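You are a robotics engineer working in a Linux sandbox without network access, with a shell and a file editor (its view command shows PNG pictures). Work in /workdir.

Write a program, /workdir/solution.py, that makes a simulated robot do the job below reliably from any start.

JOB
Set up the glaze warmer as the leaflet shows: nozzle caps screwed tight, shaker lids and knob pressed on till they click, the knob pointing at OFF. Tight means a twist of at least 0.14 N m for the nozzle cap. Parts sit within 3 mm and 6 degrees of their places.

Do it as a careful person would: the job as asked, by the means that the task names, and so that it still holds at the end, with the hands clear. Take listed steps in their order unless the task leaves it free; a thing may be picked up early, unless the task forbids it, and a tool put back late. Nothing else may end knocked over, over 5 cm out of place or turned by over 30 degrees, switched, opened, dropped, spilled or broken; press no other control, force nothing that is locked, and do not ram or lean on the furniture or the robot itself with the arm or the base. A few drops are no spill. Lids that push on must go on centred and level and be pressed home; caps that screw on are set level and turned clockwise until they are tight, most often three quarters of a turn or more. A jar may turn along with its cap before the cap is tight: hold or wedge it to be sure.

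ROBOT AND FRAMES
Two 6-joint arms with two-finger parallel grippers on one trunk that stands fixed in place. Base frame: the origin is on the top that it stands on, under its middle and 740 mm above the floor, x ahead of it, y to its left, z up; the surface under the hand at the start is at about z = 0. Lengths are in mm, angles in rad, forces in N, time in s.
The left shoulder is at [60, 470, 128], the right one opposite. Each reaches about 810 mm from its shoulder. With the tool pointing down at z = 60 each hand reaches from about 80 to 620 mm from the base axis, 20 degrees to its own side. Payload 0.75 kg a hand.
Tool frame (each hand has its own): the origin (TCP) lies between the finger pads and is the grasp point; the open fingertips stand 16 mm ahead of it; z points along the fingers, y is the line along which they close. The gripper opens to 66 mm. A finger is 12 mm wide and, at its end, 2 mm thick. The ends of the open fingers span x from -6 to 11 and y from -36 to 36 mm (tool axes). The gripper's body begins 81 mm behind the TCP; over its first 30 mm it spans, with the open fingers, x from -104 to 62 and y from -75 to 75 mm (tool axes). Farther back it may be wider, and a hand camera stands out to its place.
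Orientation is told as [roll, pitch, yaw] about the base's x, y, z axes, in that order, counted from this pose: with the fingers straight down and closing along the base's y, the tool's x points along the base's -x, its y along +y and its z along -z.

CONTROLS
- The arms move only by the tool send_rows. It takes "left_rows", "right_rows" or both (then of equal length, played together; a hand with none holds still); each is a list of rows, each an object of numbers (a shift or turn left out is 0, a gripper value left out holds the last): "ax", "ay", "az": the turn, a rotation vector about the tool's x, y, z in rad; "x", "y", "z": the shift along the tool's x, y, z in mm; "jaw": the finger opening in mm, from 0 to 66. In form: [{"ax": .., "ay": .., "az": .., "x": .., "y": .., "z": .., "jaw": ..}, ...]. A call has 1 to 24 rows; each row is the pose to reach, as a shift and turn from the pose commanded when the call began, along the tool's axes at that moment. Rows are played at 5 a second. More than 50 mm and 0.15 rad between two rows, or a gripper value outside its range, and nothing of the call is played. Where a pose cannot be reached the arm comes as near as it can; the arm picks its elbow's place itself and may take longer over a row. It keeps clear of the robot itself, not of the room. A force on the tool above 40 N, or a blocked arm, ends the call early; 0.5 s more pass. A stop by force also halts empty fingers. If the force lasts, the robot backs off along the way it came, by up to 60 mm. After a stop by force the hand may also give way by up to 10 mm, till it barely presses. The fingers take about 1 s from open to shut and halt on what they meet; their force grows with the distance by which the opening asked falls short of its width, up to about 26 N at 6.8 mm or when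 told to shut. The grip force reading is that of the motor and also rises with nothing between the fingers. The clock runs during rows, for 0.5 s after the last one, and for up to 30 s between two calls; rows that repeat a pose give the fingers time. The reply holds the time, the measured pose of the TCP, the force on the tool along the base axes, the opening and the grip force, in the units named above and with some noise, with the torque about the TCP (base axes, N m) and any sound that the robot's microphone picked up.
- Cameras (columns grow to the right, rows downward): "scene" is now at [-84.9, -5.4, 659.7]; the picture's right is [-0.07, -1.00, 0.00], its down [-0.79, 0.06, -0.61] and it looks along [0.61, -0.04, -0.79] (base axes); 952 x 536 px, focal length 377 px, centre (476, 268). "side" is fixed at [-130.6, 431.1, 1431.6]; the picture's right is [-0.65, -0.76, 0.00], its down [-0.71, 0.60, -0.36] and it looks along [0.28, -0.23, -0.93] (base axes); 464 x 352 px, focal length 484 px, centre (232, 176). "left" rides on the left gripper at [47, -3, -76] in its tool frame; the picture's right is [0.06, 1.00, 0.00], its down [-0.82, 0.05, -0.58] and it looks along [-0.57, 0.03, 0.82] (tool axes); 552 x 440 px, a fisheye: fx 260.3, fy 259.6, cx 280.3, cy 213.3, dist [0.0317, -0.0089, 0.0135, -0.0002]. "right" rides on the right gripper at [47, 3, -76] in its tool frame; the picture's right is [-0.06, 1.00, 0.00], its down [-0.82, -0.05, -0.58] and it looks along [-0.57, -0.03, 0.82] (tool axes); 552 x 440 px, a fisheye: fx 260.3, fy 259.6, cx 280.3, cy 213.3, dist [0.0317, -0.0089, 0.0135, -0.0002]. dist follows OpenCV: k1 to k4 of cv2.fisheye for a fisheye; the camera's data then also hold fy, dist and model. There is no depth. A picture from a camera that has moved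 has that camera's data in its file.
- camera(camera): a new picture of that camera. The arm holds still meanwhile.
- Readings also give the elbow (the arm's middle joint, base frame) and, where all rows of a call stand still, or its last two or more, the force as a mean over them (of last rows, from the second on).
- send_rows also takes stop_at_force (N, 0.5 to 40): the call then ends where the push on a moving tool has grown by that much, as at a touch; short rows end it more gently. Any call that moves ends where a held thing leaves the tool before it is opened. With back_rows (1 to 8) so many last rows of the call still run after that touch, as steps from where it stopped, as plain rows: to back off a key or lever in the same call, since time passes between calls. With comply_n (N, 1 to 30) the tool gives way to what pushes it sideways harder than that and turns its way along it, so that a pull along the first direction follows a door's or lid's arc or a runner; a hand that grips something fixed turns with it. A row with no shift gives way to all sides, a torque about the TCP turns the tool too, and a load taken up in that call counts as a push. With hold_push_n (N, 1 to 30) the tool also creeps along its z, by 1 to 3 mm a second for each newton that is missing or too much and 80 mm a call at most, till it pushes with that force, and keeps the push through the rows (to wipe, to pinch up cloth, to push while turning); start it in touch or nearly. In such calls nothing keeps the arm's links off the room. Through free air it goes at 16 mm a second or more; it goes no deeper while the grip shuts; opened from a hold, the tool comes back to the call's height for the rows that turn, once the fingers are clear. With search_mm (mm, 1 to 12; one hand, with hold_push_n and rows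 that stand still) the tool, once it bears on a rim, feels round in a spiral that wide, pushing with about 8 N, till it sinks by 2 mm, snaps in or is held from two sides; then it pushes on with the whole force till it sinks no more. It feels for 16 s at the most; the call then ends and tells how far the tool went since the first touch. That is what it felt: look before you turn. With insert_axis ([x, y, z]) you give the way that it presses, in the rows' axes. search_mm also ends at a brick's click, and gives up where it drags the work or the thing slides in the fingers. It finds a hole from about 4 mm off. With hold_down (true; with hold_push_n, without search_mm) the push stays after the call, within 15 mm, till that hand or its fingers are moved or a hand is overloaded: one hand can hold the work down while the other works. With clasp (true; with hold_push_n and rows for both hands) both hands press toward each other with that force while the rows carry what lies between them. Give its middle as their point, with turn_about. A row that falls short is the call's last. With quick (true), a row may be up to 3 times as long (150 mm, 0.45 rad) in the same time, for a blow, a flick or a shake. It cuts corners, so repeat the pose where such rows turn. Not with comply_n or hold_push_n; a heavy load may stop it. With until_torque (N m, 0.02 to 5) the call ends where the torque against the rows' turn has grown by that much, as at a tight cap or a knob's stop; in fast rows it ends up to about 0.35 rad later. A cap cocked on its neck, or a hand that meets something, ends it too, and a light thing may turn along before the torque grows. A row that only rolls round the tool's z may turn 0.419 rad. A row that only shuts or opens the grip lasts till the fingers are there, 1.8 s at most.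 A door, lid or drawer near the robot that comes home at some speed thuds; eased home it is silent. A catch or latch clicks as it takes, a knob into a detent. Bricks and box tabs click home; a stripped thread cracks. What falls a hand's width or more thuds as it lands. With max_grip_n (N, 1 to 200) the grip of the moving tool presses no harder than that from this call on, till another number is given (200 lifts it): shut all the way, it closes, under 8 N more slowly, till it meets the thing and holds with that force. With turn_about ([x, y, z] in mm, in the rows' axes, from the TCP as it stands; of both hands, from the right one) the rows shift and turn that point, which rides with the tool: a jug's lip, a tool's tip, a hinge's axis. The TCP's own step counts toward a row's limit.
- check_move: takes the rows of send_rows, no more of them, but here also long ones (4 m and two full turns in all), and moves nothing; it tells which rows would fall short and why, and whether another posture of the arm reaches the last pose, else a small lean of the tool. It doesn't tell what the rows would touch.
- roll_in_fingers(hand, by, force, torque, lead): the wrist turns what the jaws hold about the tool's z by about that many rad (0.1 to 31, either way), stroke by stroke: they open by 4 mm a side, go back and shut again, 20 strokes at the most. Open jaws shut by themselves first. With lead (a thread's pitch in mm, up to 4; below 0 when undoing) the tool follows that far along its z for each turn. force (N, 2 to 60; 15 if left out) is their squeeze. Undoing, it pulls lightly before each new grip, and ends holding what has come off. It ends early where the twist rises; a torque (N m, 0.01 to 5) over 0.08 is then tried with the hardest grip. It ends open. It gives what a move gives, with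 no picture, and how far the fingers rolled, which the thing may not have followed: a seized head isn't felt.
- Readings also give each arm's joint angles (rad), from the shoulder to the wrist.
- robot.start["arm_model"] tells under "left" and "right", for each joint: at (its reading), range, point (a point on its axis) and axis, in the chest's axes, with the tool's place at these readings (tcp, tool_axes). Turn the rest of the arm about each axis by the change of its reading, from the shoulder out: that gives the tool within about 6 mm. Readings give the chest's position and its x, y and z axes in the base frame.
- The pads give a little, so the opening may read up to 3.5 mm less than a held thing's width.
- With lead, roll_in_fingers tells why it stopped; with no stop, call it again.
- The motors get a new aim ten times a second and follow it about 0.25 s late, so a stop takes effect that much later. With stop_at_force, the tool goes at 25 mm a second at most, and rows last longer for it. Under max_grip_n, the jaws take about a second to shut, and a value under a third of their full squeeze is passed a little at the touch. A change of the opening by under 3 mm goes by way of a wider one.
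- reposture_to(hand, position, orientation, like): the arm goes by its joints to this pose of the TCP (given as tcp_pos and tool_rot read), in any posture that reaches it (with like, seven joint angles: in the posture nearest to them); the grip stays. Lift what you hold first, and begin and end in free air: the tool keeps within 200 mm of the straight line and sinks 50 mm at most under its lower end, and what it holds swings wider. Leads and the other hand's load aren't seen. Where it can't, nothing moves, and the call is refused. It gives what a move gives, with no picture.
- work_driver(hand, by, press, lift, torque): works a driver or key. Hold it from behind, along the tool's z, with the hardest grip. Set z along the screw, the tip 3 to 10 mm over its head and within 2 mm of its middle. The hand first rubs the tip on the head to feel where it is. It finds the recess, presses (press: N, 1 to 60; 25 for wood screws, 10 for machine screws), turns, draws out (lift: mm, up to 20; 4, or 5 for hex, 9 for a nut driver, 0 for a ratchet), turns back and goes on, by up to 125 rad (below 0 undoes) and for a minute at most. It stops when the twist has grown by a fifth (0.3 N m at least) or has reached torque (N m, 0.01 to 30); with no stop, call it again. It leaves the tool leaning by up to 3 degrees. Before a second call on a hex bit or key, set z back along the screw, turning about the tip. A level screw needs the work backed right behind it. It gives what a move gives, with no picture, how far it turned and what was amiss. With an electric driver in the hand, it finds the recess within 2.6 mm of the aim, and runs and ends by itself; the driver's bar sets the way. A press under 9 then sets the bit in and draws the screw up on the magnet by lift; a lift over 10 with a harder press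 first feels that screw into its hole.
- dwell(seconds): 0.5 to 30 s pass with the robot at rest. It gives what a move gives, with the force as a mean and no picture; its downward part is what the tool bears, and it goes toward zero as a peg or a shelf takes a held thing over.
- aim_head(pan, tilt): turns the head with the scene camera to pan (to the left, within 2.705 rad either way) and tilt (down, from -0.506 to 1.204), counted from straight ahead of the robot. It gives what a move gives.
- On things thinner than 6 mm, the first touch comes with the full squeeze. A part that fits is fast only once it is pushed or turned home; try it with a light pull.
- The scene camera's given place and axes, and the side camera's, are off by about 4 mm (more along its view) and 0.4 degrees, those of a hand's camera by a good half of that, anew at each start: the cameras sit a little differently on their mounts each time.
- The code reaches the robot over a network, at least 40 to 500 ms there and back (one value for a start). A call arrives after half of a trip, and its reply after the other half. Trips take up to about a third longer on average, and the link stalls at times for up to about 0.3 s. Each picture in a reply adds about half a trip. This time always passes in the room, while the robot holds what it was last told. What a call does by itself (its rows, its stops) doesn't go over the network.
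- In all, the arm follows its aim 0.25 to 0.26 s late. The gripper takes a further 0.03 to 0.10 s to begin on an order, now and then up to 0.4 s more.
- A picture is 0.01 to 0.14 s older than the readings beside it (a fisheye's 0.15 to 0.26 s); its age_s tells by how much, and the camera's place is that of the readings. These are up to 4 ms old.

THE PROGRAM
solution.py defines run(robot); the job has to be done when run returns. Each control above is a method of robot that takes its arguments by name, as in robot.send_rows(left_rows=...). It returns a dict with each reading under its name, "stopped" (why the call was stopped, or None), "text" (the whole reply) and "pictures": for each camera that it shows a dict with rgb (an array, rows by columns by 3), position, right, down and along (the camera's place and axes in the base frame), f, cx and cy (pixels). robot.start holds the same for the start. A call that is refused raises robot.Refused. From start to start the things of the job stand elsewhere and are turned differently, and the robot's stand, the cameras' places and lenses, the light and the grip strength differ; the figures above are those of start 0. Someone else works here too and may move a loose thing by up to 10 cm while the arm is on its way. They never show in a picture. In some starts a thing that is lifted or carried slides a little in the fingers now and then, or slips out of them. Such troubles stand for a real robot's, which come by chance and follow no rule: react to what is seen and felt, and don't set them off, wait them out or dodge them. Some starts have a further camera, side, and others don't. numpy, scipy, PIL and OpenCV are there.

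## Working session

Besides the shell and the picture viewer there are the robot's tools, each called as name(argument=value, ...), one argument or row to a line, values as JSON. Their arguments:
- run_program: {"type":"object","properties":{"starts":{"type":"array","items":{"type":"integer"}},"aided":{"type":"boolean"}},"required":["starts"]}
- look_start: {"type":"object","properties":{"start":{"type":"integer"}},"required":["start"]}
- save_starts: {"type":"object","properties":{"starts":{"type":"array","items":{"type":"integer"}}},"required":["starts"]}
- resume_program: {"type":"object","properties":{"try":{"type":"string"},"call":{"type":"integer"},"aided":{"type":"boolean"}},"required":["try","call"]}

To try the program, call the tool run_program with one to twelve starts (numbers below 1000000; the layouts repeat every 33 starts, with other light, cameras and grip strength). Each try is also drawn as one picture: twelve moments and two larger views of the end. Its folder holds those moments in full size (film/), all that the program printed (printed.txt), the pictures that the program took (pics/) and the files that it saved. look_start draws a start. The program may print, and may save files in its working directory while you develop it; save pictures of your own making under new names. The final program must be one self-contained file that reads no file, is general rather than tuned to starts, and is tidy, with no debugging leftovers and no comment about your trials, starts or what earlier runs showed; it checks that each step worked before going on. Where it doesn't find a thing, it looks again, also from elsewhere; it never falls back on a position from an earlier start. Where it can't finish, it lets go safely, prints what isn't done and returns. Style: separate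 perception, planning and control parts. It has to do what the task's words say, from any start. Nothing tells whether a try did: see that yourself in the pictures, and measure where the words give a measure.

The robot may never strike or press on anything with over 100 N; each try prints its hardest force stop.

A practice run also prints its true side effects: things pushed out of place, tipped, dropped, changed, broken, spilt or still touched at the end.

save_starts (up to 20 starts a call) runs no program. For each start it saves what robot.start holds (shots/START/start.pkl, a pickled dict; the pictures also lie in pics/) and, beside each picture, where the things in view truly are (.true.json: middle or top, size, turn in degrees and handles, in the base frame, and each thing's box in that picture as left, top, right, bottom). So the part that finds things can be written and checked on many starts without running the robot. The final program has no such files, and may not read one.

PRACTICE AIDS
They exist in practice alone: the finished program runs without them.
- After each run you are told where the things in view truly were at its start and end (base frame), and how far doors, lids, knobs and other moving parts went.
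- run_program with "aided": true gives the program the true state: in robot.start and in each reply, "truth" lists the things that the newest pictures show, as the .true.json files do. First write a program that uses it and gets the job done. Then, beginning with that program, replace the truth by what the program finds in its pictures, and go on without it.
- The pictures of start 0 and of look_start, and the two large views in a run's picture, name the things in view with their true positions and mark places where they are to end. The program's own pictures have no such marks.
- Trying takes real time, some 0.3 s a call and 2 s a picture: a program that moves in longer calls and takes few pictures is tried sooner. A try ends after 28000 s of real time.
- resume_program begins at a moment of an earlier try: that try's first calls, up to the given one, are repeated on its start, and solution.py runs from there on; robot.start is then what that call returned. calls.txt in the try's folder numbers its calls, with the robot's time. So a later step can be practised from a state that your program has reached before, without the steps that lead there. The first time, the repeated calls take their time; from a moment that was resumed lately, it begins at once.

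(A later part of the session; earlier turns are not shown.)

```bash
cd /workdir && cat src/e_search.py
```

```text
# ======================================================================================
# Perception: finding things in pictures
# ======================================================================================

RANDOM = np.random.default_rng(1)
SEARCH_AREA = lattice(np.arange(-60, 760, 4), np.arange(-800, 800, 4), [0])


def edge_directions(picture, *blurs):
    """Per pixel, how clearly an edge runs there, as a vector at twice the angle of its normal."""
    image = cv2.GaussianBlur(picture.contrast, (0, 0), 0.7)
    across, down = (cv2.Sobel(image, -1, *order) / (8 * image[..., :1]) for order in ((1, 0), (0, 1)))
    a, b, c = ((first * second).sum(2) for first, second in ((across, across), (across, down), (down, down)))
    energy = a + c
    strength = picture.valid / (0.5 * energy + cv2.GaussianBlur(energy, (0, 0), 2.5) + (0.5 * EDGE_SLOPE) ** 2)
    sharp = np.dstack([(a - c) * strength, 2 * b * strength])
    return [cv2.GaussianBlur(sharp, (0, 0), blur) * np.float32(np.hypot(blur, 1.2) / 2) for blur in blurs]


def doubled(normals):
    """Unit vectors at twice the angle."""
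    across, down = normals[..., 0], normals[..., 1]
    return np.stack([across ** 2 - down ** 2, 2 * across * down], axis=-1)


def best_twist(picture, bodies, scenery, doubt):
    """The twist of a camera, within `doubt`, after which the bodies' contours best run along edges."""
    contours = [Contour(picture, body, scenery, 150 if body.kind is WARMER else 20 + 100 // len(bodies)) for body in bodies]
    contours = [contour for contour in contours if len(contour)]
    if not contours:
        return np.zeros(6)
    points = np.vstack([carry(contour.body.pose, contour.points) for contour in contours]) - picture.eye
    weights = np.concatenate([contour.extent for contour in contours])
    wanted = doubled(np.vstack([contour.normals for contour in contours])) * weights[:, None] / (weights.sum() + 100)
    directions, root = edge_directions(picture, 2.5)[0], np.linalg.cholesky(doubt)
    draws = 1.3 * RANDOM.normal(size=(1000, 6)) * RANDOM.choice([0.4, 1], (1000, 1))
    for width in (0.35, 0.2, 0.1, 0):
        twists = draws @ root.T
        moved = np.float32(points - twists[:, None, 3:]) @ np.float32(turn(twists[:, :3]) @ picture.pose[:3, :3])
        scores = (sample(directions, picture.image_of(moved)) * wanted).sum((1, 2)) - 0.001 * (draws ** 2).sum(1)
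        draws = np.repeat(draws[np.argsort(-scores)[:15]], 15, axis=0) + width * RANDOM.normal(size=(225, 6))
    return root @ draws[0]


class Aspects:
    """How a kind of thing looks from all round: sample points of its skin and of its contours."""
    HEIGHTS, ANGLES = np.linspace(-0.995, 0.995, 200), 2.399963 * np.arange(200)
    DIRECTIONS = np.c_[np.sqrt(1 - HEIGHTS ** 2) * np.cos(ANGLES), np.sqrt(1 - HEIGHTS ** 2) * np.sin(ANGLES), HEIGHTS]

    def __init__(self, kind):
        self.kind, self.body = kind, Body(kind.solids, np.eye(4))
        shape = len(self.DIRECTIONS), int(30 + kind.radius * 0.6)
        self.skin, self.edges, self.tangents = np.zeros((3, *shape, 3), np.float32)
        self.materials, self.areas = np.zeros(shape, int), np.zeros(shape[0])

    def toward(self, eyes):
        """The numbers of the aspects that are seen from these places in the thing's frame."""
        numbers = ((eyes - self.kind.centre) @ self.DIRECTIONS.T).argmax(1)
        for number in np.unique(numbers[self.areas[numbers] == 0]):
            self._draw(number)
        return numbers

    def _draw(self, number):
        kind, direction, count = self.kind, self.DIRECTIONS[number], self.skin.shape[1]
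        eye = kind.centre + direction * (200 + kind.radius * 1.5)
        screen = kind.radius * (2 * (np.outer(np.arange(12 * count), [0.754878, 0.569840]) % 1) - 1)
        rays = unit(kind.centre + screen @ turn(swing(Z, direction))[:, :2].T - eye)
        points, spans = self.body.outline(eye)
        sight = unit(points - eye)
        aside = unit(cross(sight, spans))
        depth, materials = cast([self.body], eye, np.r_[rays, sight, unit(points + aside - eye), unit(points - aside - eye)])
        hits = np.flatnonzero(materials[:len(rays)] >= 0)
        chosen = np.resize(hits, count)
        self.skin[number], self.materials[number] = eye + rays[chosen] * depth[chosen, None], materials[chosen]
        self.areas[number] = 4 * kind.radius ** 2 * len(hits) / len(rays)
        _, left, right = materials[len(rays):].reshape(3, -1)
        shown = depth[len(rays):len(rays) + len(points)] > length(points - eye) - 1.5
        extent = np.cumsum(shown * length(cross(sight, spans)) * np.where(left == right, 0.3, 1))
        chosen = np.searchsorted(extent, (np.arange(count) + 0.5) * extent[-1] / count)
        self.edges[number], self.tangents[number] = points[chosen], unit(spans[chosen])


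aspects_of = functools.cache(Aspects)


class Evidence:
    """What a picture shows beyond the bodies that are accounted for."""

    def __init__(self, picture, bodies, elsewhere=UNKNOWN):
        self.picture = picture
        columns, rows = (np.arange(0.5, size, 2) for size in picture.size)
        self.rays = picture.rays(lattice(rows, columns)[:, ::-1])
        self.depth = np.full((len(rows), len(columns)), np.inf)
        self.materials = np.full(self.depth.shape, elsewhere)
        self.directions = edge_directions(picture, 3.5, 2, 1)
        self.account_for(bodies)

    def account_for(self, bodies):
        depth, materials = (image.reshape(self.depth.shape) for image in cast(bodies, self.picture.eye, self.rays))
        nearer = depth < self.depth
        self.depth[nearer], self.materials[nearer] = depth[nearer], materials[nearer]
        self.expected = np.full(self.picture.valid.shape, -9, np.float32)
        for material in np.unique(self.materials):
            zone = cv2.resize(cv2.dilate(np.uint8(self.materials == material), disc(1)), tuple(self.picture.size)) > 0
            self.expected[zone] = np.maximum(self.expected[zone], PALETTE.log[self.picture.colours[zone], material])

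    def odds(self, material):
        """Per pixel, the log odds that it shows this material instead of what is expected."""
        return np.clip(PALETTE.log[self.picture.colours, material] - self.expected, -3, 3) * self.picture.valid

    def heat(self, material, places):
        """The log odds for a material round each place, and whether the place is in view."""
        _, row, column, seen = self._spots(carry(inverse(self.picture.pose), places).astype(np.float32))
        return np.array([seen * cv2.blur(np.maximum(self.odds(material), -1), (5, 5))[row, column], seen])

    def weigh(self, kind, poses, sharpness):
        """For each pose: the weight of what is in view of the thing, and times that weight the mean
        log odds of its colours and the mean strength of its edges."""
        picture, aspects, result = self.picture, aspects_of(kind), np.zeros((3, len(poses)))
        middles = picture.project(carry(poses, kind.centre))
        near = np.flatnonzero(np.all((middles > -kind.radius) & (middles < picture.size + kind.radius), axis=1))
        if not len(near):
            return result
        local = (inverse(picture.pose) @ poses[near]).astype(np.float32)
        numbers = aspects.toward(-np.einsum("nij,ni->nj", local[:, :3, :3], local[:, :3, 3]))
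        points = carry(local, aspects.skin[numbers])
        _, row, column, seen = self._spots(points)
        odds = PALETTE.log[picture.colours[row, column], aspects.materials[numbers]] - self.expected[row, column]
        size = aspects.areas[numbers] * picture.focal[0] / np.maximum(length(points[:, 0]), 100)
        result[:2, near] = size * seen.mean(1), size * (seen * np.clip(odds, -3, 3)).mean(1)
        pixels, _, _, seen = self._spots(carry(local, aspects.edges[numbers]))
        along = unit(picture.image_of(carry(local, aspects.edges[numbers] + aspects.tangents[numbers])) - pixels)
        strength = -(sample(self.directions[sharpness], pixels) * doubled(along)).sum(-1)
        result[2, near] = result[0, near] * (seen * np.maximum(strength, -0.1)).sum(1) / (seen.sum(1) + 2)
        return result

    def overflow(self, contour):
        """The share of a silhouette beyond which the thing's colour goes on, unaccounted for."""
        piece, side = np.nonzero(contour.materials < 0)
        beyond = contour.pixels[piece] + contour.normals[piece] * (9 * side - 4.5)[:, None]
        odds = PALETTE.log[nearest(self.picture.colours, beyond), contour.body.kind.colour] - nearest(self.expected, beyond)
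        return np.sum((odds > 1.5) & self.picture.shows(beyond)) / (len(piece) + 1)

    def _spots(self, points):
        """Where points of the camera's frame show, and whether they are in plain view."""
        picture = self.picture
        pixels = picture.image_of(points)
        column, row = (np.clip(pixels[..., k] + 0.5, 0, picture.size[k] - 1).astype(int) for k in range(2))
        inside = (column > 0) & (row > 0) & (column < picture.size[0] - 1) & (row < picture.size[1] - 1)
        return pixels, row, column, inside & picture.valid[row, column] & (length(points) < self.depth[row // 2, column // 2] + 5)


@dataclass(eq=False)
class Sighting:
    """A thing as it may lie: how much of the pictures it explains, how well its colours suit on
    average, and the share of its contours that lie on edges."""
    thing: Thing
    score: float
    suits: float
    support: float

    @property
    def merit(self):
        return self.score * self.support ** 3

    def reaches(self, standard):
        """Less is asked of the insert, whose edges get lost in its glare."""
        needed = max(standard - 0.18, 0.4) if self.thing.kind is INSERT else standard
        return self.suits > 0 and self.support + 0.08 * min(self.suits - 2, 0) > needed


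class Search:
    """Finds things in a set of pictures by trying poses and comparing colours, then edges."""

    def __init__(self, world, views):
        self.world, self.views = world, views

    def _scores(self, kind, poses, sharpness=2):
        weight, colours, edges = sum(view.weigh(kind, poses, sharpness) for view in self.views)
        return np.maximum(colours + 0.3 * weight, 0) * (0.05 + np.maximum(edges, 0) / (weight + 50)) ** (1 + sharpness / 2)

    def _likely_places(self, kind, count, near, within):
        """Places above the table at which the pictures agree on the kind's colour, unaccounted for."""
        under_leaflet = footprint_distance(carry(inverse(self.world.leaflet.pose), SEARCH_AREA), (0, 500, -211, 211, 0, 0, 0)) < 0
        places = SEARCH_AREA[(length((SEARCH_AREA - near)[:, :2]) < within) & ~under_leaflet]
        heights = {round(self.world.lowered(kind, pose(rest, -1e4 * X))[2] @ np.r_[kind.centre, 1], -1) for rest in self.world.rests(kind)}
        places = np.vstack([places + (self.world.ground(places) + height)[:, None] * Z for height in heights])
        heat, weight = sum(view.heat(kind.colour, places) for view in self.views)
        weights = np.maximum(heat / (weight + 0.7) - 0.15, 0) ** 2
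        if not weights.any():
            return places[:0]
        cells = np.unique(places[:, :2] // (2 * kind.radius) @ [1, 1000], return_inverse=True)[1]
        weights = weights / (np.bincount(cells, weights)[cells] + 3) ** 0.7
        return places[RANDOM.choice(len(places), count, p=weights / weights.sum())] + RANDOM.normal(size=(count, 3)) * 2

    def _scattered(self, kind, places):
        """Random resting poses with some part of the thing at each place; on a step, most lean downhill."""
        rests = RANDOM.choice(self.world.rests(kind), len(places))
        rotations = about(2, RANDOM.uniform(-np.pi, np.pi, len(places))) @ rests
        anchors = (RANDOM.choice(kind.outside, len(places)) - kind.centre) * RANDOM.random((len(places), 1))
        middles = places - np.einsum("nij,nj->ni", rotations, anchors)
        points = carry(pose(rotations), kind.outside[:32] - kind.centre)
        ground = self.world.ground(points + middles[:, None])
        uphill = unit(np.einsum("ni,nij->nj", ground - ground.mean(1, keepdims=True), points) * [1, 1, 0])
        angles = np.maximum(RANDOM.uniform(-0.4, 1, (len(places), 1)), 0) * 17 / kind.radius
        rotations = turn(cross(uphill, Z) * angles) @ rotations
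        return self.world.lowered(kind, pose(rotations, middles - rotations @ kind.centre))

    def _jittered(self, kind, poses, width):
        widths = width * RANDOM.choice([0.4, 1, 2.5], (len(poses), 1))
        turns = RANDOM.normal(size=(len(poses), 3)) * widths * min(0.5, 15 / kind.radius)
        turns[RANDOM.random(len(poses)) < 0.6, :2] = 0
        turns[RANDOM.random(len(poses)) < 0.1] = np.pi * Z
        rotations = turn(turns) @ poses[:, :3, :3]
        middles = carry(poses, kind.centre) + RANDOM.normal(size=turns.shape) * widths * (2.5 + 0.07 * kind.radius)
        return self.world.lowered(kind, pose(rotations, middles - rotations @ kind.centre))

    def _climb(self, kind, crowds):
        """The best pose near each crowd of poses, with its score."""
        for sharpness, width, keep in ((0, 1, 10), (0, 0.8, 8), (1, 0.5, 6), (1, 0.3, 4), (2, 0.15, 3), (2, 0, 1)):
            scores = self._scores(kind, crowds.reshape(-1, 4, 4), sharpness).reshape(crowds.shape[:2])
            best = crowds[np.arange(len(crowds))[:, None], np.argsort(-scores, axis=1)[:, :keep]]
            young = np.repeat(best, 14, axis=1)
            crowds = np.concatenate([best, self._jittered(kind, young.reshape(-1, 4, 4), width).reshape(young.shape)], 1)
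        return crowds[:, 0], scores.max(1)

    def sightings(self, kind, count, near, within):
        """The likeliest poses of such a thing at up to `count` places."""
        places = self._likely_places(kind, 3000 if within > 200 else 1500, near, within)
        if not len(places):
            return []
        poses = self._scattered(kind, places)
        middles, scores, crowds = carry(poses, kind.centre), self._scores(kind, poses, 0), []
        least = 0.1 * scores.max()
        while len(crowds) < count * (len(self.world.rests(kind)) + 1) and scores.max() > least:
            first = scores.argmax()
            close = np.flatnonzero((length(middles - middles[first]) < min(1.2 * kind.radius, 45))
                                   & (poses[:, 2, :3] @ poses[first, 2, :3] > 0.8))
            best = poses[np.resize(close[np.argsort(-scores[close])], 12)]
            crowds.append(np.r_[best, self._jittered(kind, np.repeat(best, 10, axis=0), 1)])
            scores[close] = 0
        if not crowds:
            return []
        poses, scores = self._climb(kind, np.array(crowds))
        return [self.examine(kind, poses[k]) for k in np.argsort(-scores)[:count] if scores[k] > 0.15 * scores.max()]

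    def examine(self, kind, place):
        """Fits a thing to the edges from about this pose on, both lying flat and propped up."""
        flat, propped = Thing(kind, self.world.nearest_rest(kind, place)), Thing(kind, place)
        propped.doubt = spread(12 * DEG, 8)
        self._fit(propped, (3, 2, 1.2), [(propped, self._touching)])
        rest = self.world.nearest_rest(kind, propped.pose)
        flat.pose = max(flat.pose, rest, key=lambda choice: self._scores(kind, choice[None], 1)[0])
        flat.doubt = spread([0.1 * DEG, 0.1 * DEG, 12 * DEG], [8, 8, 0.15])
        self._fit(flat, (3, 2, 1.2))
        flat, propped = self.rate(flat), self.rate(propped)
        slant = length(twist_between(rest, propped.thing.pose)[:3])
        on_step = np.ptp(self.world.ground(carry(propped.thing.pose, kind.outside))) > 0
        propped.support -= (0.02 if on_step else 0.06 + 0.2 * slant) + 0.5 * max(slant - 0.75, 0)
        return propped if propped.support > flat.support else flat

    def _touching(self, thing):
        points = carry(thing.pose, thing.kind.outside)
        gaps = points[:, 2] - self.world.ground(points)
        return np.r_[cross(points[gaps.argmin()] - thing.pose[:3, 3], Z), Z] / 1.5, gaps.min() / 1.5

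    def _views_of(self, thing):
        points = carry(thing.pose, thing.kind.outside)
        return [view for view in self.views if view.picture.shows(view.picture.project(points)).mean() > 0.25]

    def _fit(self, thing, blurs, ties=()):
        fit([(view.picture, thing) for view in self._views_of(thing)], [thing], self.world.scenery(), blurs, ties)

    def rate(self, thing):
        total, weight = 0.0, 10.0
        for view in self._views_of(thing):
            contour = Contour(view.picture, thing, self.world.scenery())
            if len(contour):
                total += contour.extent.sum() * (contour.support() - 0.5 * view.overflow(contour))
                weight += contour.extent.sum()
        return self.rescored(Sighting(thing, 0, 0, total / weight))

    def rescored(self, sighting):
        thing = sighting.thing
        weight, score, _ = sum(view.weigh(thing.kind, thing.pose[None], 2)[:, 0] for view in self.views)
        return Sighting(thing, score, score / (weight + 20), sighting.support)

    def is_free(self, thing):
        """Whether no known thing takes up the same room."""
        return all(min(box_distance(carry(inverse(a.pose) @ b.pose, b.kind.outside), box).min() for box in a.kind.bounds) > -6
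                   for other in self.world.standing() if not other.seated for a, b in ((thing, other), (other, thing)))

    def find(self, parts, standard, near, within):
        """Gives missing parts the poses that explain the pictures best, the clearest first."""
        waiting = [part for part in parts if not part.known]
        kinds = [part.kind for part in waiting]
        rivals = [sighting for kind in dict.fromkeys(kinds)
                  for sighting in self.sightings(kind, kinds.count(kind) + 3, near, within)]
        while True:
            rivals = [rival for rival in rivals if rival.reaches(standard) and rival.thing.kind in kinds and self.is_free(rival.thing)]
            if not rivals:
                return
            best = max(rivals, key=lambda rival: rival.merit)
            part = waiting.pop(kinds.index(best.thing.kind))
            kinds.remove(part.kind)
            part.pose, part.known, part.support = best.thing.pose, True, best.support
            part.doubt = 2 * best.thing.doubt + spread([0, 0, 1 * DEG], [1, 1, 0])
            for view in self.views:
                view.account_for([part])
            rivals = [self.rescored(rival) for rival in rivals if rival is not best]


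def find_warmer(world, picture):
    """Finds the warmer with its board, and the leaflet, in a picture of the scene."""
    view = Evidence(picture, [world.robot], TABLE)
    wood = np.flatnonzero((view.odds(WOOD)[::2, ::2].ravel() > 2) & (view.rays[:, 2] < -0.5))
    if len(wood) < 500:
        return False
    middle = np.median(picture.eye - view.rays[wood] * picture.eye[2] / view.rays[wood, 2:], axis=0)
    draws = np.r_[middle[0] - 50, middle[1], 0] + RANDOM.normal(size=(1500, 3)) * [40, 90, 0.15]
    for width in (1, 0.5, 0.25, 0.12, 0):
        poses = pose(about(2, draws[:, 2]), draws * [1, 1, 0])
        best = np.argsort(-view.weigh(WARMER, poses, 0)[1])[:10]
        draws = np.repeat(draws[best], 20, axis=0) + width * RANDOM.normal(size=(200, 3)) * [12, 12, 0.03]
    warmer = world.warmer
    warmer.pose, warmer.doubt = poses[best[0]], spread([1e-4, 1e-4, 0.015], [10, 10, 0.01])
    arm = lever(picture.eye - warmer.pose[:3, 3])
    twist = best_twist(picture, [warmer], [], arm @ warmer.doubt @ arm.T)
    warmer.pose = picture.pose @ inverse(twisted(picture.pose, twist)) @ warmer.pose
    fit([(picture, warmer)], [picture, warmer], [], (4, 3, 2, 1.4, 1))
    warmer.pose = pose(about(2, heading(warmer.pose[:3, 0])), warmer.pose[:3, 3] * [1, 1, 0])
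    warmer.doubt = spread(1e-4, 1e-2)
    warmer.known = Contour(picture, warmer).support() > 0.3
    if warmer.known:
        find_leaflet(world, picture)
    return warmer.known


def find_leaflet(world, picture):
    leaflet, directions = world.leaflet, edge_directions(picture, 2)[0]
    leaflet.pose, leaflet.known = world.warmer.pose @ LEAFLET_POSE, True
    contour = Contour(picture, leaflet, [world.warmer], 100)
    poses = twisted(leaflet.pose, RANDOM.normal(size=(4000, 6)) * [0, 0, 0.03, 10, 30, 0])
    scores = sample(directions, picture.project(carry(poses, contour.points))) * doubled(contour.normals)
    leaflet.pose, leaflet.doubt = poses[scores.sum((1, 2)).argmax()], spread([1e-4, 1e-4, 0.02], [6, 6, 0.01])
    fit([(picture, leaflet)], [leaflet], [world.warmer], (3, 2, 1.2))
```

```bash
cd /workdir && wc -l src/*.py && cat src/i_job.py
```

```text
   297 src/a_geometry.py
    54 src/b_colours.py
   251 src/b_models.py
   279 src/c_picture.py
   208 src/d_world.py
   348 src/e_search.py
   256 src/f_eyes.py
   504 src/g_plan.py
   155 src/h_control.py
   492 src/i_job.py
  2844 total


# ======================================================================================
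# Control: handling parts under the hand's camera
# ======================================================================================

class Worker:
    """One arm at work: it gets about, and takes, fits, fastens and leaves parts."""
    TIGHT = 0.2             # N m
    THREAD = 4 * np.pi      # rad
    CAP_SQUEEZE = 21        # N

    def __init__(self, arm, eyes):
        self.arm, self.hand, self.eyes, self.world = arm, arm.hand, eyes, eyes.world

    # ---- getting about

    def travel(self, joints, jaw=None):
        """Goes to a posture.  A load is lifted clear first, and each knock so far makes the arm keep higher."""
        lift = 24 * (self.hand.load is not None) + 48 * self.arm.drives.knocks
        legs = route(self.world, self.hand, joints, max(self.hand.gap, jaw or 0), lift)
        if legs is None:
            raise Setback(f"the {self.hand.name} arm finds no free way")
        #D note(' route', self.hand.name, 'gap', *('%.1f' % Room(self.world, self.hand).all_gaps(leg, self.hand.gap).min() for leg in legs), 'z', *('%.0f' % self.hand.chain.forward(leg[0])[2, 3] for leg in legs), '%.0f' % self.hand.chain.forward(joints)[2, 3], 'top %.0f' % self.hand.chain.forward(np.vstack(legs))[:, 2, 3].max())
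        self.arm.move(*legs, jaw=jaw)

    def slide(self, *tools, **options):
        """Goes through tool poses on straight lines."""
        legs = itertools.pairwise([self.hand.tool, *tools])
        self.arm.move(*(straight(self.hand, start, end)[1:] for start, end in legs), **options)

    def steer(self, tool, pivot, tolerance, tries, above=6):
        """Brings the tool to a pose from so far above, till its point `pivot` is within `tolerance` sideways.
        It settles for a little less with each try."""
        hand, point = self.hand, pose(position=pivot)
        start, goal = (within_reach(hand, shifted(tool, height * Z), pivot) for height in (above, 0))
        for attempt in range(tries):
            miss = twist_between(hand.tool @ point, hand.tool_at(goal) @ point) / (1 + 0.25 * attempt)
            #D note('  steer', miss/UN * (1 + 0.25 * attempt))
            if length(miss[3:5]) < tolerance and abs(miss[5]) < 1.5 and length(miss[:3]) < 1.5 * DEG * tolerance:
                return
            self.arm.run_up(start, goal)

    def lower(self, tool, step):
        """Goes down to a pose in steps of up to so many mm, till something holds the tool up."""
        hand = self.hand
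        for joints in straight(hand, hand.tool, tool, step=step)[1:]:
            self.arm.move([joints], speed=8, free=False)
            if hand.tool[2, 3] - hand.tool_at(joints)[2, 3] > min(0.65 * step, 5):
                return

    def unfold(self):
        """Leaves the starting pose upward and swings out of the head camera's view."""
        waist, *_, wrist = self.hand.joints
        self.arm.move([np.r_[waist, RAISED, wrist], np.r_[0, RAISED, 0], PARKED], jaw=FULL_GAP)

    def park(self):
        if abs(self.hand.joints - PARKED).max() > 0.1:
            self.travel(PARKED)

    def look(self, focus=()):
        self.eyes.look(self.hand, focus)
        if self.world.warmer.support < 0.3:
            raise Setback("the warmer isn't seen where it was")
        for part in focus:
            if part.seated and part.support < 0.35:
                part.seated = False
                raise Setback(f"the {part.kind.name} isn't seen in its place")

    def views(self, targets, distance):
        """Pictures of those of the targets that this arm can get a view of."""
        pictures = []
        for target in targets:
            joints = viewpoint(self.world, self.hand, target, distance)
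            if joints is not None:
                with contextlib.suppress(Setback):
                    self.travel(joints, None if self.hand.load else FULL_GAP)
                    pictures.append(self.eyes.look(self.hand))
        self.park()
        return pictures

    # ---- taking and leaving parts

    def locate(self, part):
        """The part's pose as seen now, which must be near the one expected."""
        expected = part.pose
        self.look([part])
        part.pose = nearest_spin(part.kind, part.pose, expected)
        change = twist_between(expected, part.pose)
        if not part.known or length(change[:3]) > 15 * DEG or length(change[3:]) > 12:
            raise Setback(f"the {part.kind.name} isn't where it was")
        return part.pose

    def take(self, part, grip, force=200):
        room, tool = Room(self.world, self.hand, without=[part]), part.pose @ grip.pose
        self.travel(within_reach(self.hand, stand_off(room, tool, 65)), best_opening(room, tool, grip.width + grip.spare))
        self.slide(self.locate(part) @ grip.pose @ pose(position=-0.5 * Z), speed=20)
        self.steer(self.locate(part) @ grip.pose, PINCH, 1.4, tries=3)
        self.seize(part, grip, force)

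    def seize(self, part, grip, force):
        seen = inverse(self.hand.tool) @ part.pose
        self.arm.grip(0, force)
        #D note(' gap', self.hand.gap, grip.width, grip.spare)
        if not max(grip.width - 5.5, EMPTY_GAP) < self.hand.gap < grip.width + grip.spare + 2.5:
            self.let_go(part, max(grip.width, self.hand.gap))
            raise Setback(f"the fingers missed the {part.kind.name}")
        self.hand.take_hold(part, seen)

    def let_go(self, part, width, widest=FULL_GAP):
        """Opens the fingers round a part and draws them back."""
        room = Room(self.world, self.hand, without=[part])
        self.arm.grip(min(best_opening(room, self.hand.tool, width), max(widest, width + 9)))
        self.hand.load = None
        self.slide(stand_off(room, self.hand.tool, 55), speed=20)

    def bring(self, transfer, height):
        """Carries the load to some height above where it is to be left, and returns that pose."""
        hand, stop = self.hand, transfer.stop
        place = nearest_spin(hand.load.kind, stop.pose if stop.arrival is None else stop.arrival, transfer.release @ hand.hold)
        self.travel(within_reach(hand, shifted(place, height * Z) @ inverse(hand.hold), hand.hold[:3, 3]))
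        return place

    def set_down(self, transfer):
        hand, part = self.hand, self.hand.load
        place = self.bring(transfer, 20)
        self.look()
        self.steer(shifted(place, 9 * Z) @ inverse(hand.hold), hand.hold[:3, 3], 2, tries=1)
        self.lower(shifted(hand.tool, (place[2, 3] - 1 - (hand.tool @ hand.hold)[2, 3]) * Z), 6)
        part.pose = self.world.nearest_rest(part.kind, hand.tool @ hand.hold)
        part.doubt = spread([0.1 * DEG, 0.1 * DEG, 3 * DEG], [3, 3, 0.15])
        self.let_go(part, hand.gap)
        self.look([part])

    # ---- putting parts into their seats

    def watch(self, seat):
        """The load's pose as seen now."""
        hand, before = self.hand, self.hand.seized
        self.look([] if seat.host.kind in (WARMER, INSERT) else [seat.host])
        if hand.load.support < 0.3:
            raise Setback(f"the {seat.kind.name} isn't seen in the fingers")
        if length(twist_between(before, hand.seized)[:3]) > 10 * DEG:
            raise Setback(f"the {seat.kind.name} has slid in the fingers")
        return hand.tool @ hand.hold

    def mount(self, seat, transfer):
        """Puts the load into its seat.  A long part that is partly in goes on from there at first, and the
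        thermometer always does, since it would drag the plate out with it."""
        like = self.hand.tool @ self.hand.hold
        afresh = seat.kind.squat or seat.tries > 3 and seat.kind is not THERMOMETER
        gates = [gate for gate in seat.gates if afresh or not seat.is_past(gate, like)]
        if gates == seat.gates:
            like = self.bring(transfer, seat.depth + 25)
        self.watch(seat)
        for gate in gates:
            self.enter(seat, gate, like)
        if seat.kind in PRESSED:
            self.press_home(seat)
        elif seat.kind is not CAP:
            self.sink(seat, like)

    def has_lodged(self, seat):
        """Whether the load has clicked on or is so deep in its seat that it had better be let go than pulled at."""
        hand = self.hand
        deep = not seat.kind.squat and seat.is_past(seat.gates[-1], hand.tool @ hand.hold)
        return deep or self.arm.drives.clicked

    def enter(self, seat, gate, like):
        """Tries the load into an opening, lightly, till it is seen inside.  Each time it aims a little more
        aside, and makes up for how the earlier strokes have strayed; a lid tends to stray outward."""
        hand = self.hand
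        strayed = 0.15 * (seat.kind is LID) * unit((seat.pose[:3, 3] - hand.chain.shoulder) * [1, 1, 0])
        tolerance, tries, above = (0.8, 4, 2.5) if gate.across else (0.4, 6, 6)
        for attempt in range(8):
            aside = 0.45 * np.sqrt(attempt) * about(2, 2.4 * attempt)[0] - strayed / (attempt + 0.3)
            aim = np.r_[DEG * np.sin(1.9 * attempt) * Z, aside]
            for last in (False, True):
                poses = gate.way_in(seat.kind, twisted(seat.nearest(like), aim), hand.chain.shoulder)
                self.steer(poses[0] @ inverse(hand.hold), hand.hold[:3, 3], tolerance, tries if last else 1, above)
                reached = (hand.tool @ hand.hold)[:3, 3]
                if last:
                    start = pose(poses[0][:3, :3], np.r_[poses[0][:2, 3], reached[2]])
                    #D note('  aimed', twist_between(hand.tool @ hand.hold, poses[0])/UN)
                    self.slide(*(poses[1:] @ inverse(start) @ hand.tool), speed=10 if gate.across else 5, free=False)
                place = self.watch(seat)
            heights = seat.foot_heights(place) - gate.height
            #D note(' PECK', seat.label, attempt, '%.1f %.1f' % (heights.min(), heights.max()))
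            if seat.is_past(gate, place) or self.arm.drives.clicked:
                return
            if not gate.across:
                strayed[:2] += np.clip(place[:2, 3] - reached[:2], -1.5, 1.5)
            self.slide(shifted(hand.tool, (8 - heights.min()) * Z), speed=8, free=False)
        raise Setback(f"the {seat.kind.name} doesn't go in")

    def sink(self, seat, like):
        """Lowers the load to the bottom of its seat.  Where it sticks, it is eased off and aimed deeper."""
        hand = self.hand
        for attempt in range(3):
            if attempt:
                self.slide(shifted(hand.tool, 4 * Z), speed=8, free=False)
            self.lower(shifted(seat.nearest(like), -1.5 * (1 + attempt) * Z) @ inverse(hand.hold), 20)
            if seat.foot_heights(self.watch(seat)).max() < 2 + seat.kind.radius / 50:
                return
        raise Setback(f"the {seat.kind.name} sticks on its way in")

    # ---- fastening

    def press_home(self, seat):
        """Presses the load on, ever harder, till it clicks.  The push is kept, lest the hand pull it off."""
        hand = self.hand
        home = within_reach(hand, shifted(hand.tool, -seat.foot_heights(hand.tool @ hand.hold).mean() * Z))
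        for force in (10, 16, 22, 28):
            self.arm.press(home, force)
            #D note(' press', force, self.arm.drives.clicked, seat.foot_heights(hand.tool @ hand.hold).mean().round(1), DEV.last[hand.name + '_force'])
            if self.arm.drives.clicked:
                return
        raise Setback(f"the {seat.label} doesn't click")

    def screw(self, seat, grip):
        """Turns the held cap clockwise till it has run down its thread and binds under two grips in a row.
        If it binds at the very start, it may be cocked and is turned back first."""
        twists, bound_at = [], -np.inf
        for _ in range(28):
            self.watch(seat)
            path, angle = self.round_cap(seat, 1.5)
            if angle < 0.2:
                self.wind_back(grip, 5.6)
            elif self.binds(seat, path, twists):
                if self.THREAD < seat.turned < bound_at + 1:
                    #D note(' TIGHT %.2f %.2f' % (seat.turned, self.hand.twist))
                    return
                if seat.turned > np.pi:
                    bound_at = seat.turned
                    self.wind_back(grip, 1.5)
                else:
                    path, angle = self.round_cap(seat, -1.5)
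                    self.arm.move(path, speed=30, free=False)
                    seat.turned += angle
        raise Setback(f"the {seat.label} doesn't get tight")

    def round_cap(self, seat, angle):
        """Postures that turn the held cap about its bottle's neck, and the angle that they cover."""
        hand, place, cap = self.hand, seat.pose, self.hand.tool @ self.hand.hold
        upright = shifted(nearest_spin(CAP, place, cap), (cap[2, 3] - place[2, 3]) * Z)
        return turning(hand, upright @ inverse(hand.hold), place[:3, 3], angle, sink=1.4 * max(angle, 0))

    def binds(self, seat, path, twists):
        """Turns along a path in short strokes, till the twist exceeds the earlier ones by a tight cap's."""
        hand, path = self.hand, path[1:]
        while len(path):
            before, (stroke, path) = hand.tool, np.split(path, [2 if seat.turned > self.THREAD - 0.4 else 4])
            self.arm.move(stroke, speed=30, free=False)
            seat.turned -= twist_between(before, hand.tool)[2]
            twists.append(hand.twist)
            #D note(' TURN %.2f %.2f gap %.1f h %.1f' % (seat.turned, hand.twist, hand.gap, seat.foot_heights(hand.tool @ hand.hold).mean()))
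            if hand.twist > self.TIGHT + np.clip(np.median(twists), 0.06, 0.15):
                return True
        return False

    def wind_back(self, grip, angle):
        """Opens the fingers, turns the wrist back round the cap, and grips it anew."""
        hand, cap = self.hand, self.hand.load
        cap.pose, cap.doubt, cap.seated = hand.tool @ hand.hold, snug(CAP), True
        path, _ = turning(hand, shifted(hand.tool, 2 * Z), cap.pose[:3, 3], -angle)
        self.arm.grip(grip.width + 18)
        hand.load = None
        self.arm.move(path)
        like = hand.tool @ inverse(grip.pose)
        self.steer(nearest_spin(CAP, self.locate(cap), like) @ grip.pose, PINCH, 0.9, tries=4)
        self.seize(cap, grip, self.CAP_SQUEEZE)


# ======================================================================================
# The job
# ======================================================================================

class Job:
    """Works through the leaflet's steps."""
    TRIES, KNOCKS = 9, 8

    def __init__(self, robot):
        self.world = World(robot.start)
        self.drives = Drives(robot, self.world)
        self.eyes = Eyes(self.drives.call, self.world)
        self.workers = {hand: Worker(arm, self.eyes) for hand, arm in self.drives.arms.items()}
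        self.seats = seats_of(self.world)

    def overview(self):
        for worker in self.workers.values():
            worker.park()
        for pan, tilt in ((0.0, 1.02), (0.25, 0.9), (-0.25, 0.9)):
            self.drives.call("aim_head", pan=pan, tilt=tilt)
            picture = self.eyes.overview()
            if picture:
                return picture
        raise Setback("the warmer isn't to be seen")

    def survey(self, scatter=0):
        """Looks over the whole table with all cameras for the parts that are missing or doubtful."""
        pictures = [self.overview()]
        for hand, worker in self.workers.items():
            side = [1, -hand.chain.sense, 1]
            targets = np.r_[carry(self.world.warmer.pose, np.multiply([(-60, 140, 0), (140, 170, 0), (170, 400, 0)], side)),
                            np.multiply([(210, 380, 0)], side)]
            pictures += worker.views(targets + scatter * RANDOM.normal(size=targets.shape) * [1, 1, 0], 330)
        for part in self.world.standing():
            part.known = part.seated or not part.support < 0.68
        self.eyes.search(pictures, self.world.parts)
        #D for p in self.world.parts: note('found', p.kind.name, p.known, p.centre, '%.0f %.2f' % (tilt_of(p.pose)/DEG, p.support))

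    def find(self, kind):
        """A loose part of this kind.  If none is known, it is sought where it was last seen, then everywhere."""
        parts = [part for part in self.world.parts if part.kind is kind and all(seat.part is not part for seat in self.seats)]
        if not any(part.known for part in parts):
            self.world.astray.add(kind)
            place, pictures = parts[0].centre * [1, 1, 0], [self.overview()]
            for hand, worker in self.workers.items():
                if 150 < length(place - hand.chain.shoulder) < 620 and place[0] > 50:
                    pictures += worker.views([place], 280)
            self.eyes.search(pictures, parts, place, 250)
        if not any(part.known for part in parts):
            self.survey(scatter=40)
        part = max(parts, key=lambda part: (self.world.holder(part) is not None, part.known, part.centre[1]))
        if not part.known:
            raise Setback(f"the {kind.name} isn't to be seen")
        return part

    def inspect(self, seat):
        """Looks whether a part that was last seen at a seat sits in it."""
        middle = carry(seat.pose, seat.kind.centre)
        for part, (hand, worker) in itertools.product(self.world.parts, self.workers.items()):
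            near = length((part.centre - middle)[:2]) < 25
            if part.kind is seat.kind and near and not (seat.part or self.world.holder(part)):
                joints = viewpoint(self.world, hand, middle, 170 + seat.kind.radius / 2)
                if joints is not None:
                    self.workers[self.world.other(hand)].park()
                    worker.travel(joints, FULL_GAP)
                    self.confirm(hand, seat, part)

    def confirm(self, hand, seat, part):
        """Gives the seat its part if the hand's camera sees it there.  A tight cap sits as well as its
        bottle does, and a missing one may ride on a bottle that leans and has to be put right first."""
        part.pose, part.known, part.seated = in_place = seat.home, True, True
        tight = seat.kind is CAP and seat.fast
        seat.part = part if tight or self.eyes.confirm(hand, part) else None
        #D note('SEATED' if seat.part else 'NOT SEATED', seat.label)
        doubtful = tight or seat.kind is CAP and seat.part is None
        if doubtful and not (seat.host.seated and self.eyes.confirm(hand, seat.host)):
            seat.part, (part.pose, part.known, part.seated) = None, in_place
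            raise Setback(f"the {seat.host.kind.name} doesn't stand upright in its well")

    def fetch(self, part, seat):
        """Has a part in one hand so that it can go to the seat, after what stop-overs that takes."""
        goal = seat.stop()
        for _ in range(5):
            planner, held = Planner(self.world, part, whim=max(seat.tries - 2, 0)), self.world.holder(part)
            transfer = planner.onward(goal) if held else planner.transfer(goal)
            if transfer is None:
                break
            #D note('PLAN', part.kind.name, transfer.hand.name, 'final' if transfer.stop is goal else transfer.stop.pose[:3, 3], 'cost %.1f' % transfer.cost, 'lean %.0f %.0f' % (180-tilt_of(part.pose @ transfer.grip.pose)/DEG, 180-tilt_of(transfer.release)/DEG), part.centre)
            self.workers[self.world.other(transfer.hand)].park()
            if not held:
                self.workers[transfer.hand].take(part, transfer.grip)
            if transfer.stop is goal:
                return transfer
            self.workers[transfer.hand].set_down(transfer)
            if not part.known:
                raise Setback(f"the {part.kind.name} isn't where it was set down")
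        part.known = self.world.holder(part) is not None
        raise Setback(f"there is no way to bring the {part.kind.name}")

    def fill(self, seat):
        transfer = self.fetch(self.find(seat.kind), seat)
        worker = self.workers[transfer.hand]
        self.drives.clicked, seat.fast, seat.turned = False, False, 0.0
        try:
            worker.mount(seat, transfer)
        except Setback:
            #D note('PRINT in mount', traceback.format_exc().splitlines()[-1][:130])
            if not worker.has_lodged(seat):
                raise
        self.leave(worker, seat)

    def tighten(self, seat):
        hand, grip = screwing_grip(self.world, seat.part)
        if hand is None:
            raise Setback(f"no hand can turn the {seat.label}")
        #D note('PLAN', seat.label, hand.name, 'final', 'cost 0', 'lean %.0f' % (180-tilt_of(grip.pose)/DEG))
        worker = self.workers[hand]
        self.workers[self.world.other(hand)].park()
        worker.take(seat.part, grip, worker.CAP_SQUEEZE)
        try:
            worker.screw(seat, grip)
            seat.fast = True
        finally:
            if hand.load:
                self.leave(worker, seat)

    def leave(self, worker, seat):
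        """Lets go of a part in its seat and checks that it sits there."""
        hand, part = worker.hand, worker.hand.load
        if seat.kind is CAP:
            seat.sunk = np.clip(-seat.foot_heights(hand.tool @ hand.hold).mean(), 0, 6)
        part.pose = seat.home
        # The fingertips have to stay on the knob's skirt: if they slid past its rim, they might pull it off.
        self.persist(functools.partial(worker.let_go, part, hand.gap, 26 if seat.kind is KNOB else FULL_GAP), 3)
        seat.fast |= seat.kind in PRESSED and self.drives.clicked
        self.confirm(hand, seat, part)
        if seat.part is None:
            raise Setback(f"the {seat.label} doesn't sit in its place")

    def complete(self, seat):
        """Takes a seat from whatever state it is in to done."""
        if self.world.warmer.support < 0.3:
            self.survey()
        self.put_down_loads(keep=seat.kind if seat.tries % 4 else None)
        self.inspect(seat)
        if seat.part and seat.kind in PRESSED and not seat.fast:
            seat.part.seated, seat.part = False, None
        if seat.part is None:
            self.fill(seat)
        if seat.kind is CAP and not seat.fast:
            self.tighten(seat)

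    def put_down_loads(self, keep=None):
        """Sets down what the hands hold, but for a part of the kind `keep` that is well seen."""
        for hand, worker in self.workers.items():
            if hand.load and (hand.load.kind is not keep or hand.load.support < 0.3):
                transfer = Planner(self.world, hand.load).onward()
                if transfer is None:
                    raise Setback(f"there is no place for the {hand.load.kind.name}")
                self.workers[self.world.other(hand)].park()
                worker.set_down(transfer)

    def take_stock(self):
        """After a setback: what has left the fingers is missing, what is still in them is looked at anew,
        and what has left its seat is loose."""
        for hand in self.workers:
            part = hand.load
            if part and hand.gap < EMPTY_GAP:
                part.pose, part.known, hand.load = hand.tool @ hand.hold, False, None
            elif part:
                self.eyes.look(hand)
        for seat in self.seats:
            if seat.part and not seat.part.seated:
                seat.part = None

    def persist(self, step, tries=1):
        """Takes a step, again after each setback, and tells whether it got through."""
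        for _ in range(tries):
            try:
                step()
                return True
            except Setback as setback:
                print(str(setback)[:110])
                self.take_stock()
        return False

    def next_seat(self):
        """The first seat in the leaflet's order that is still to be done and can be, or None."""
        return next((seat for seat in self.seats if not seat.done and seat.tries < self.TRIES
                     #D and wanted(seat)
                     and (seat.host is self.world.warmer or seat.host.seated)), None)

    def work(self):
        while (seat := self.next_seat()) and self.drives.knocks < self.KNOCKS:
            seat.tries += 1
            self.persist(functools.partial(self.complete, seat))

    def review(self):
        """Looks once more at each of the topmost parts, now that the work round it is done."""
        for seat in reversed(self.seats[:-1]):
            if seat.done and self.drives.knocks < self.KNOCKS and all(other.host is not seat.part for other in self.seats):
                seat.part, seat.tries = None, 0
                self.work()

    def run(self):
        for worker in self.workers.values():
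            self.persist(worker.unfold, 2)
        if self.persist(self.survey, 2):
            self.work()
            self.review()
        self.persist(self.put_down_loads, 3)
        for worker in self.workers.values():
            self.persist(worker.park, 3)
        undone = [seat.label for seat in self.seats if not seat.done]
        print("Not done: " + ", ".join(undone) if undone else "The glaze warmer is set up.")


def run(robot):
    Job(robot).run()
```

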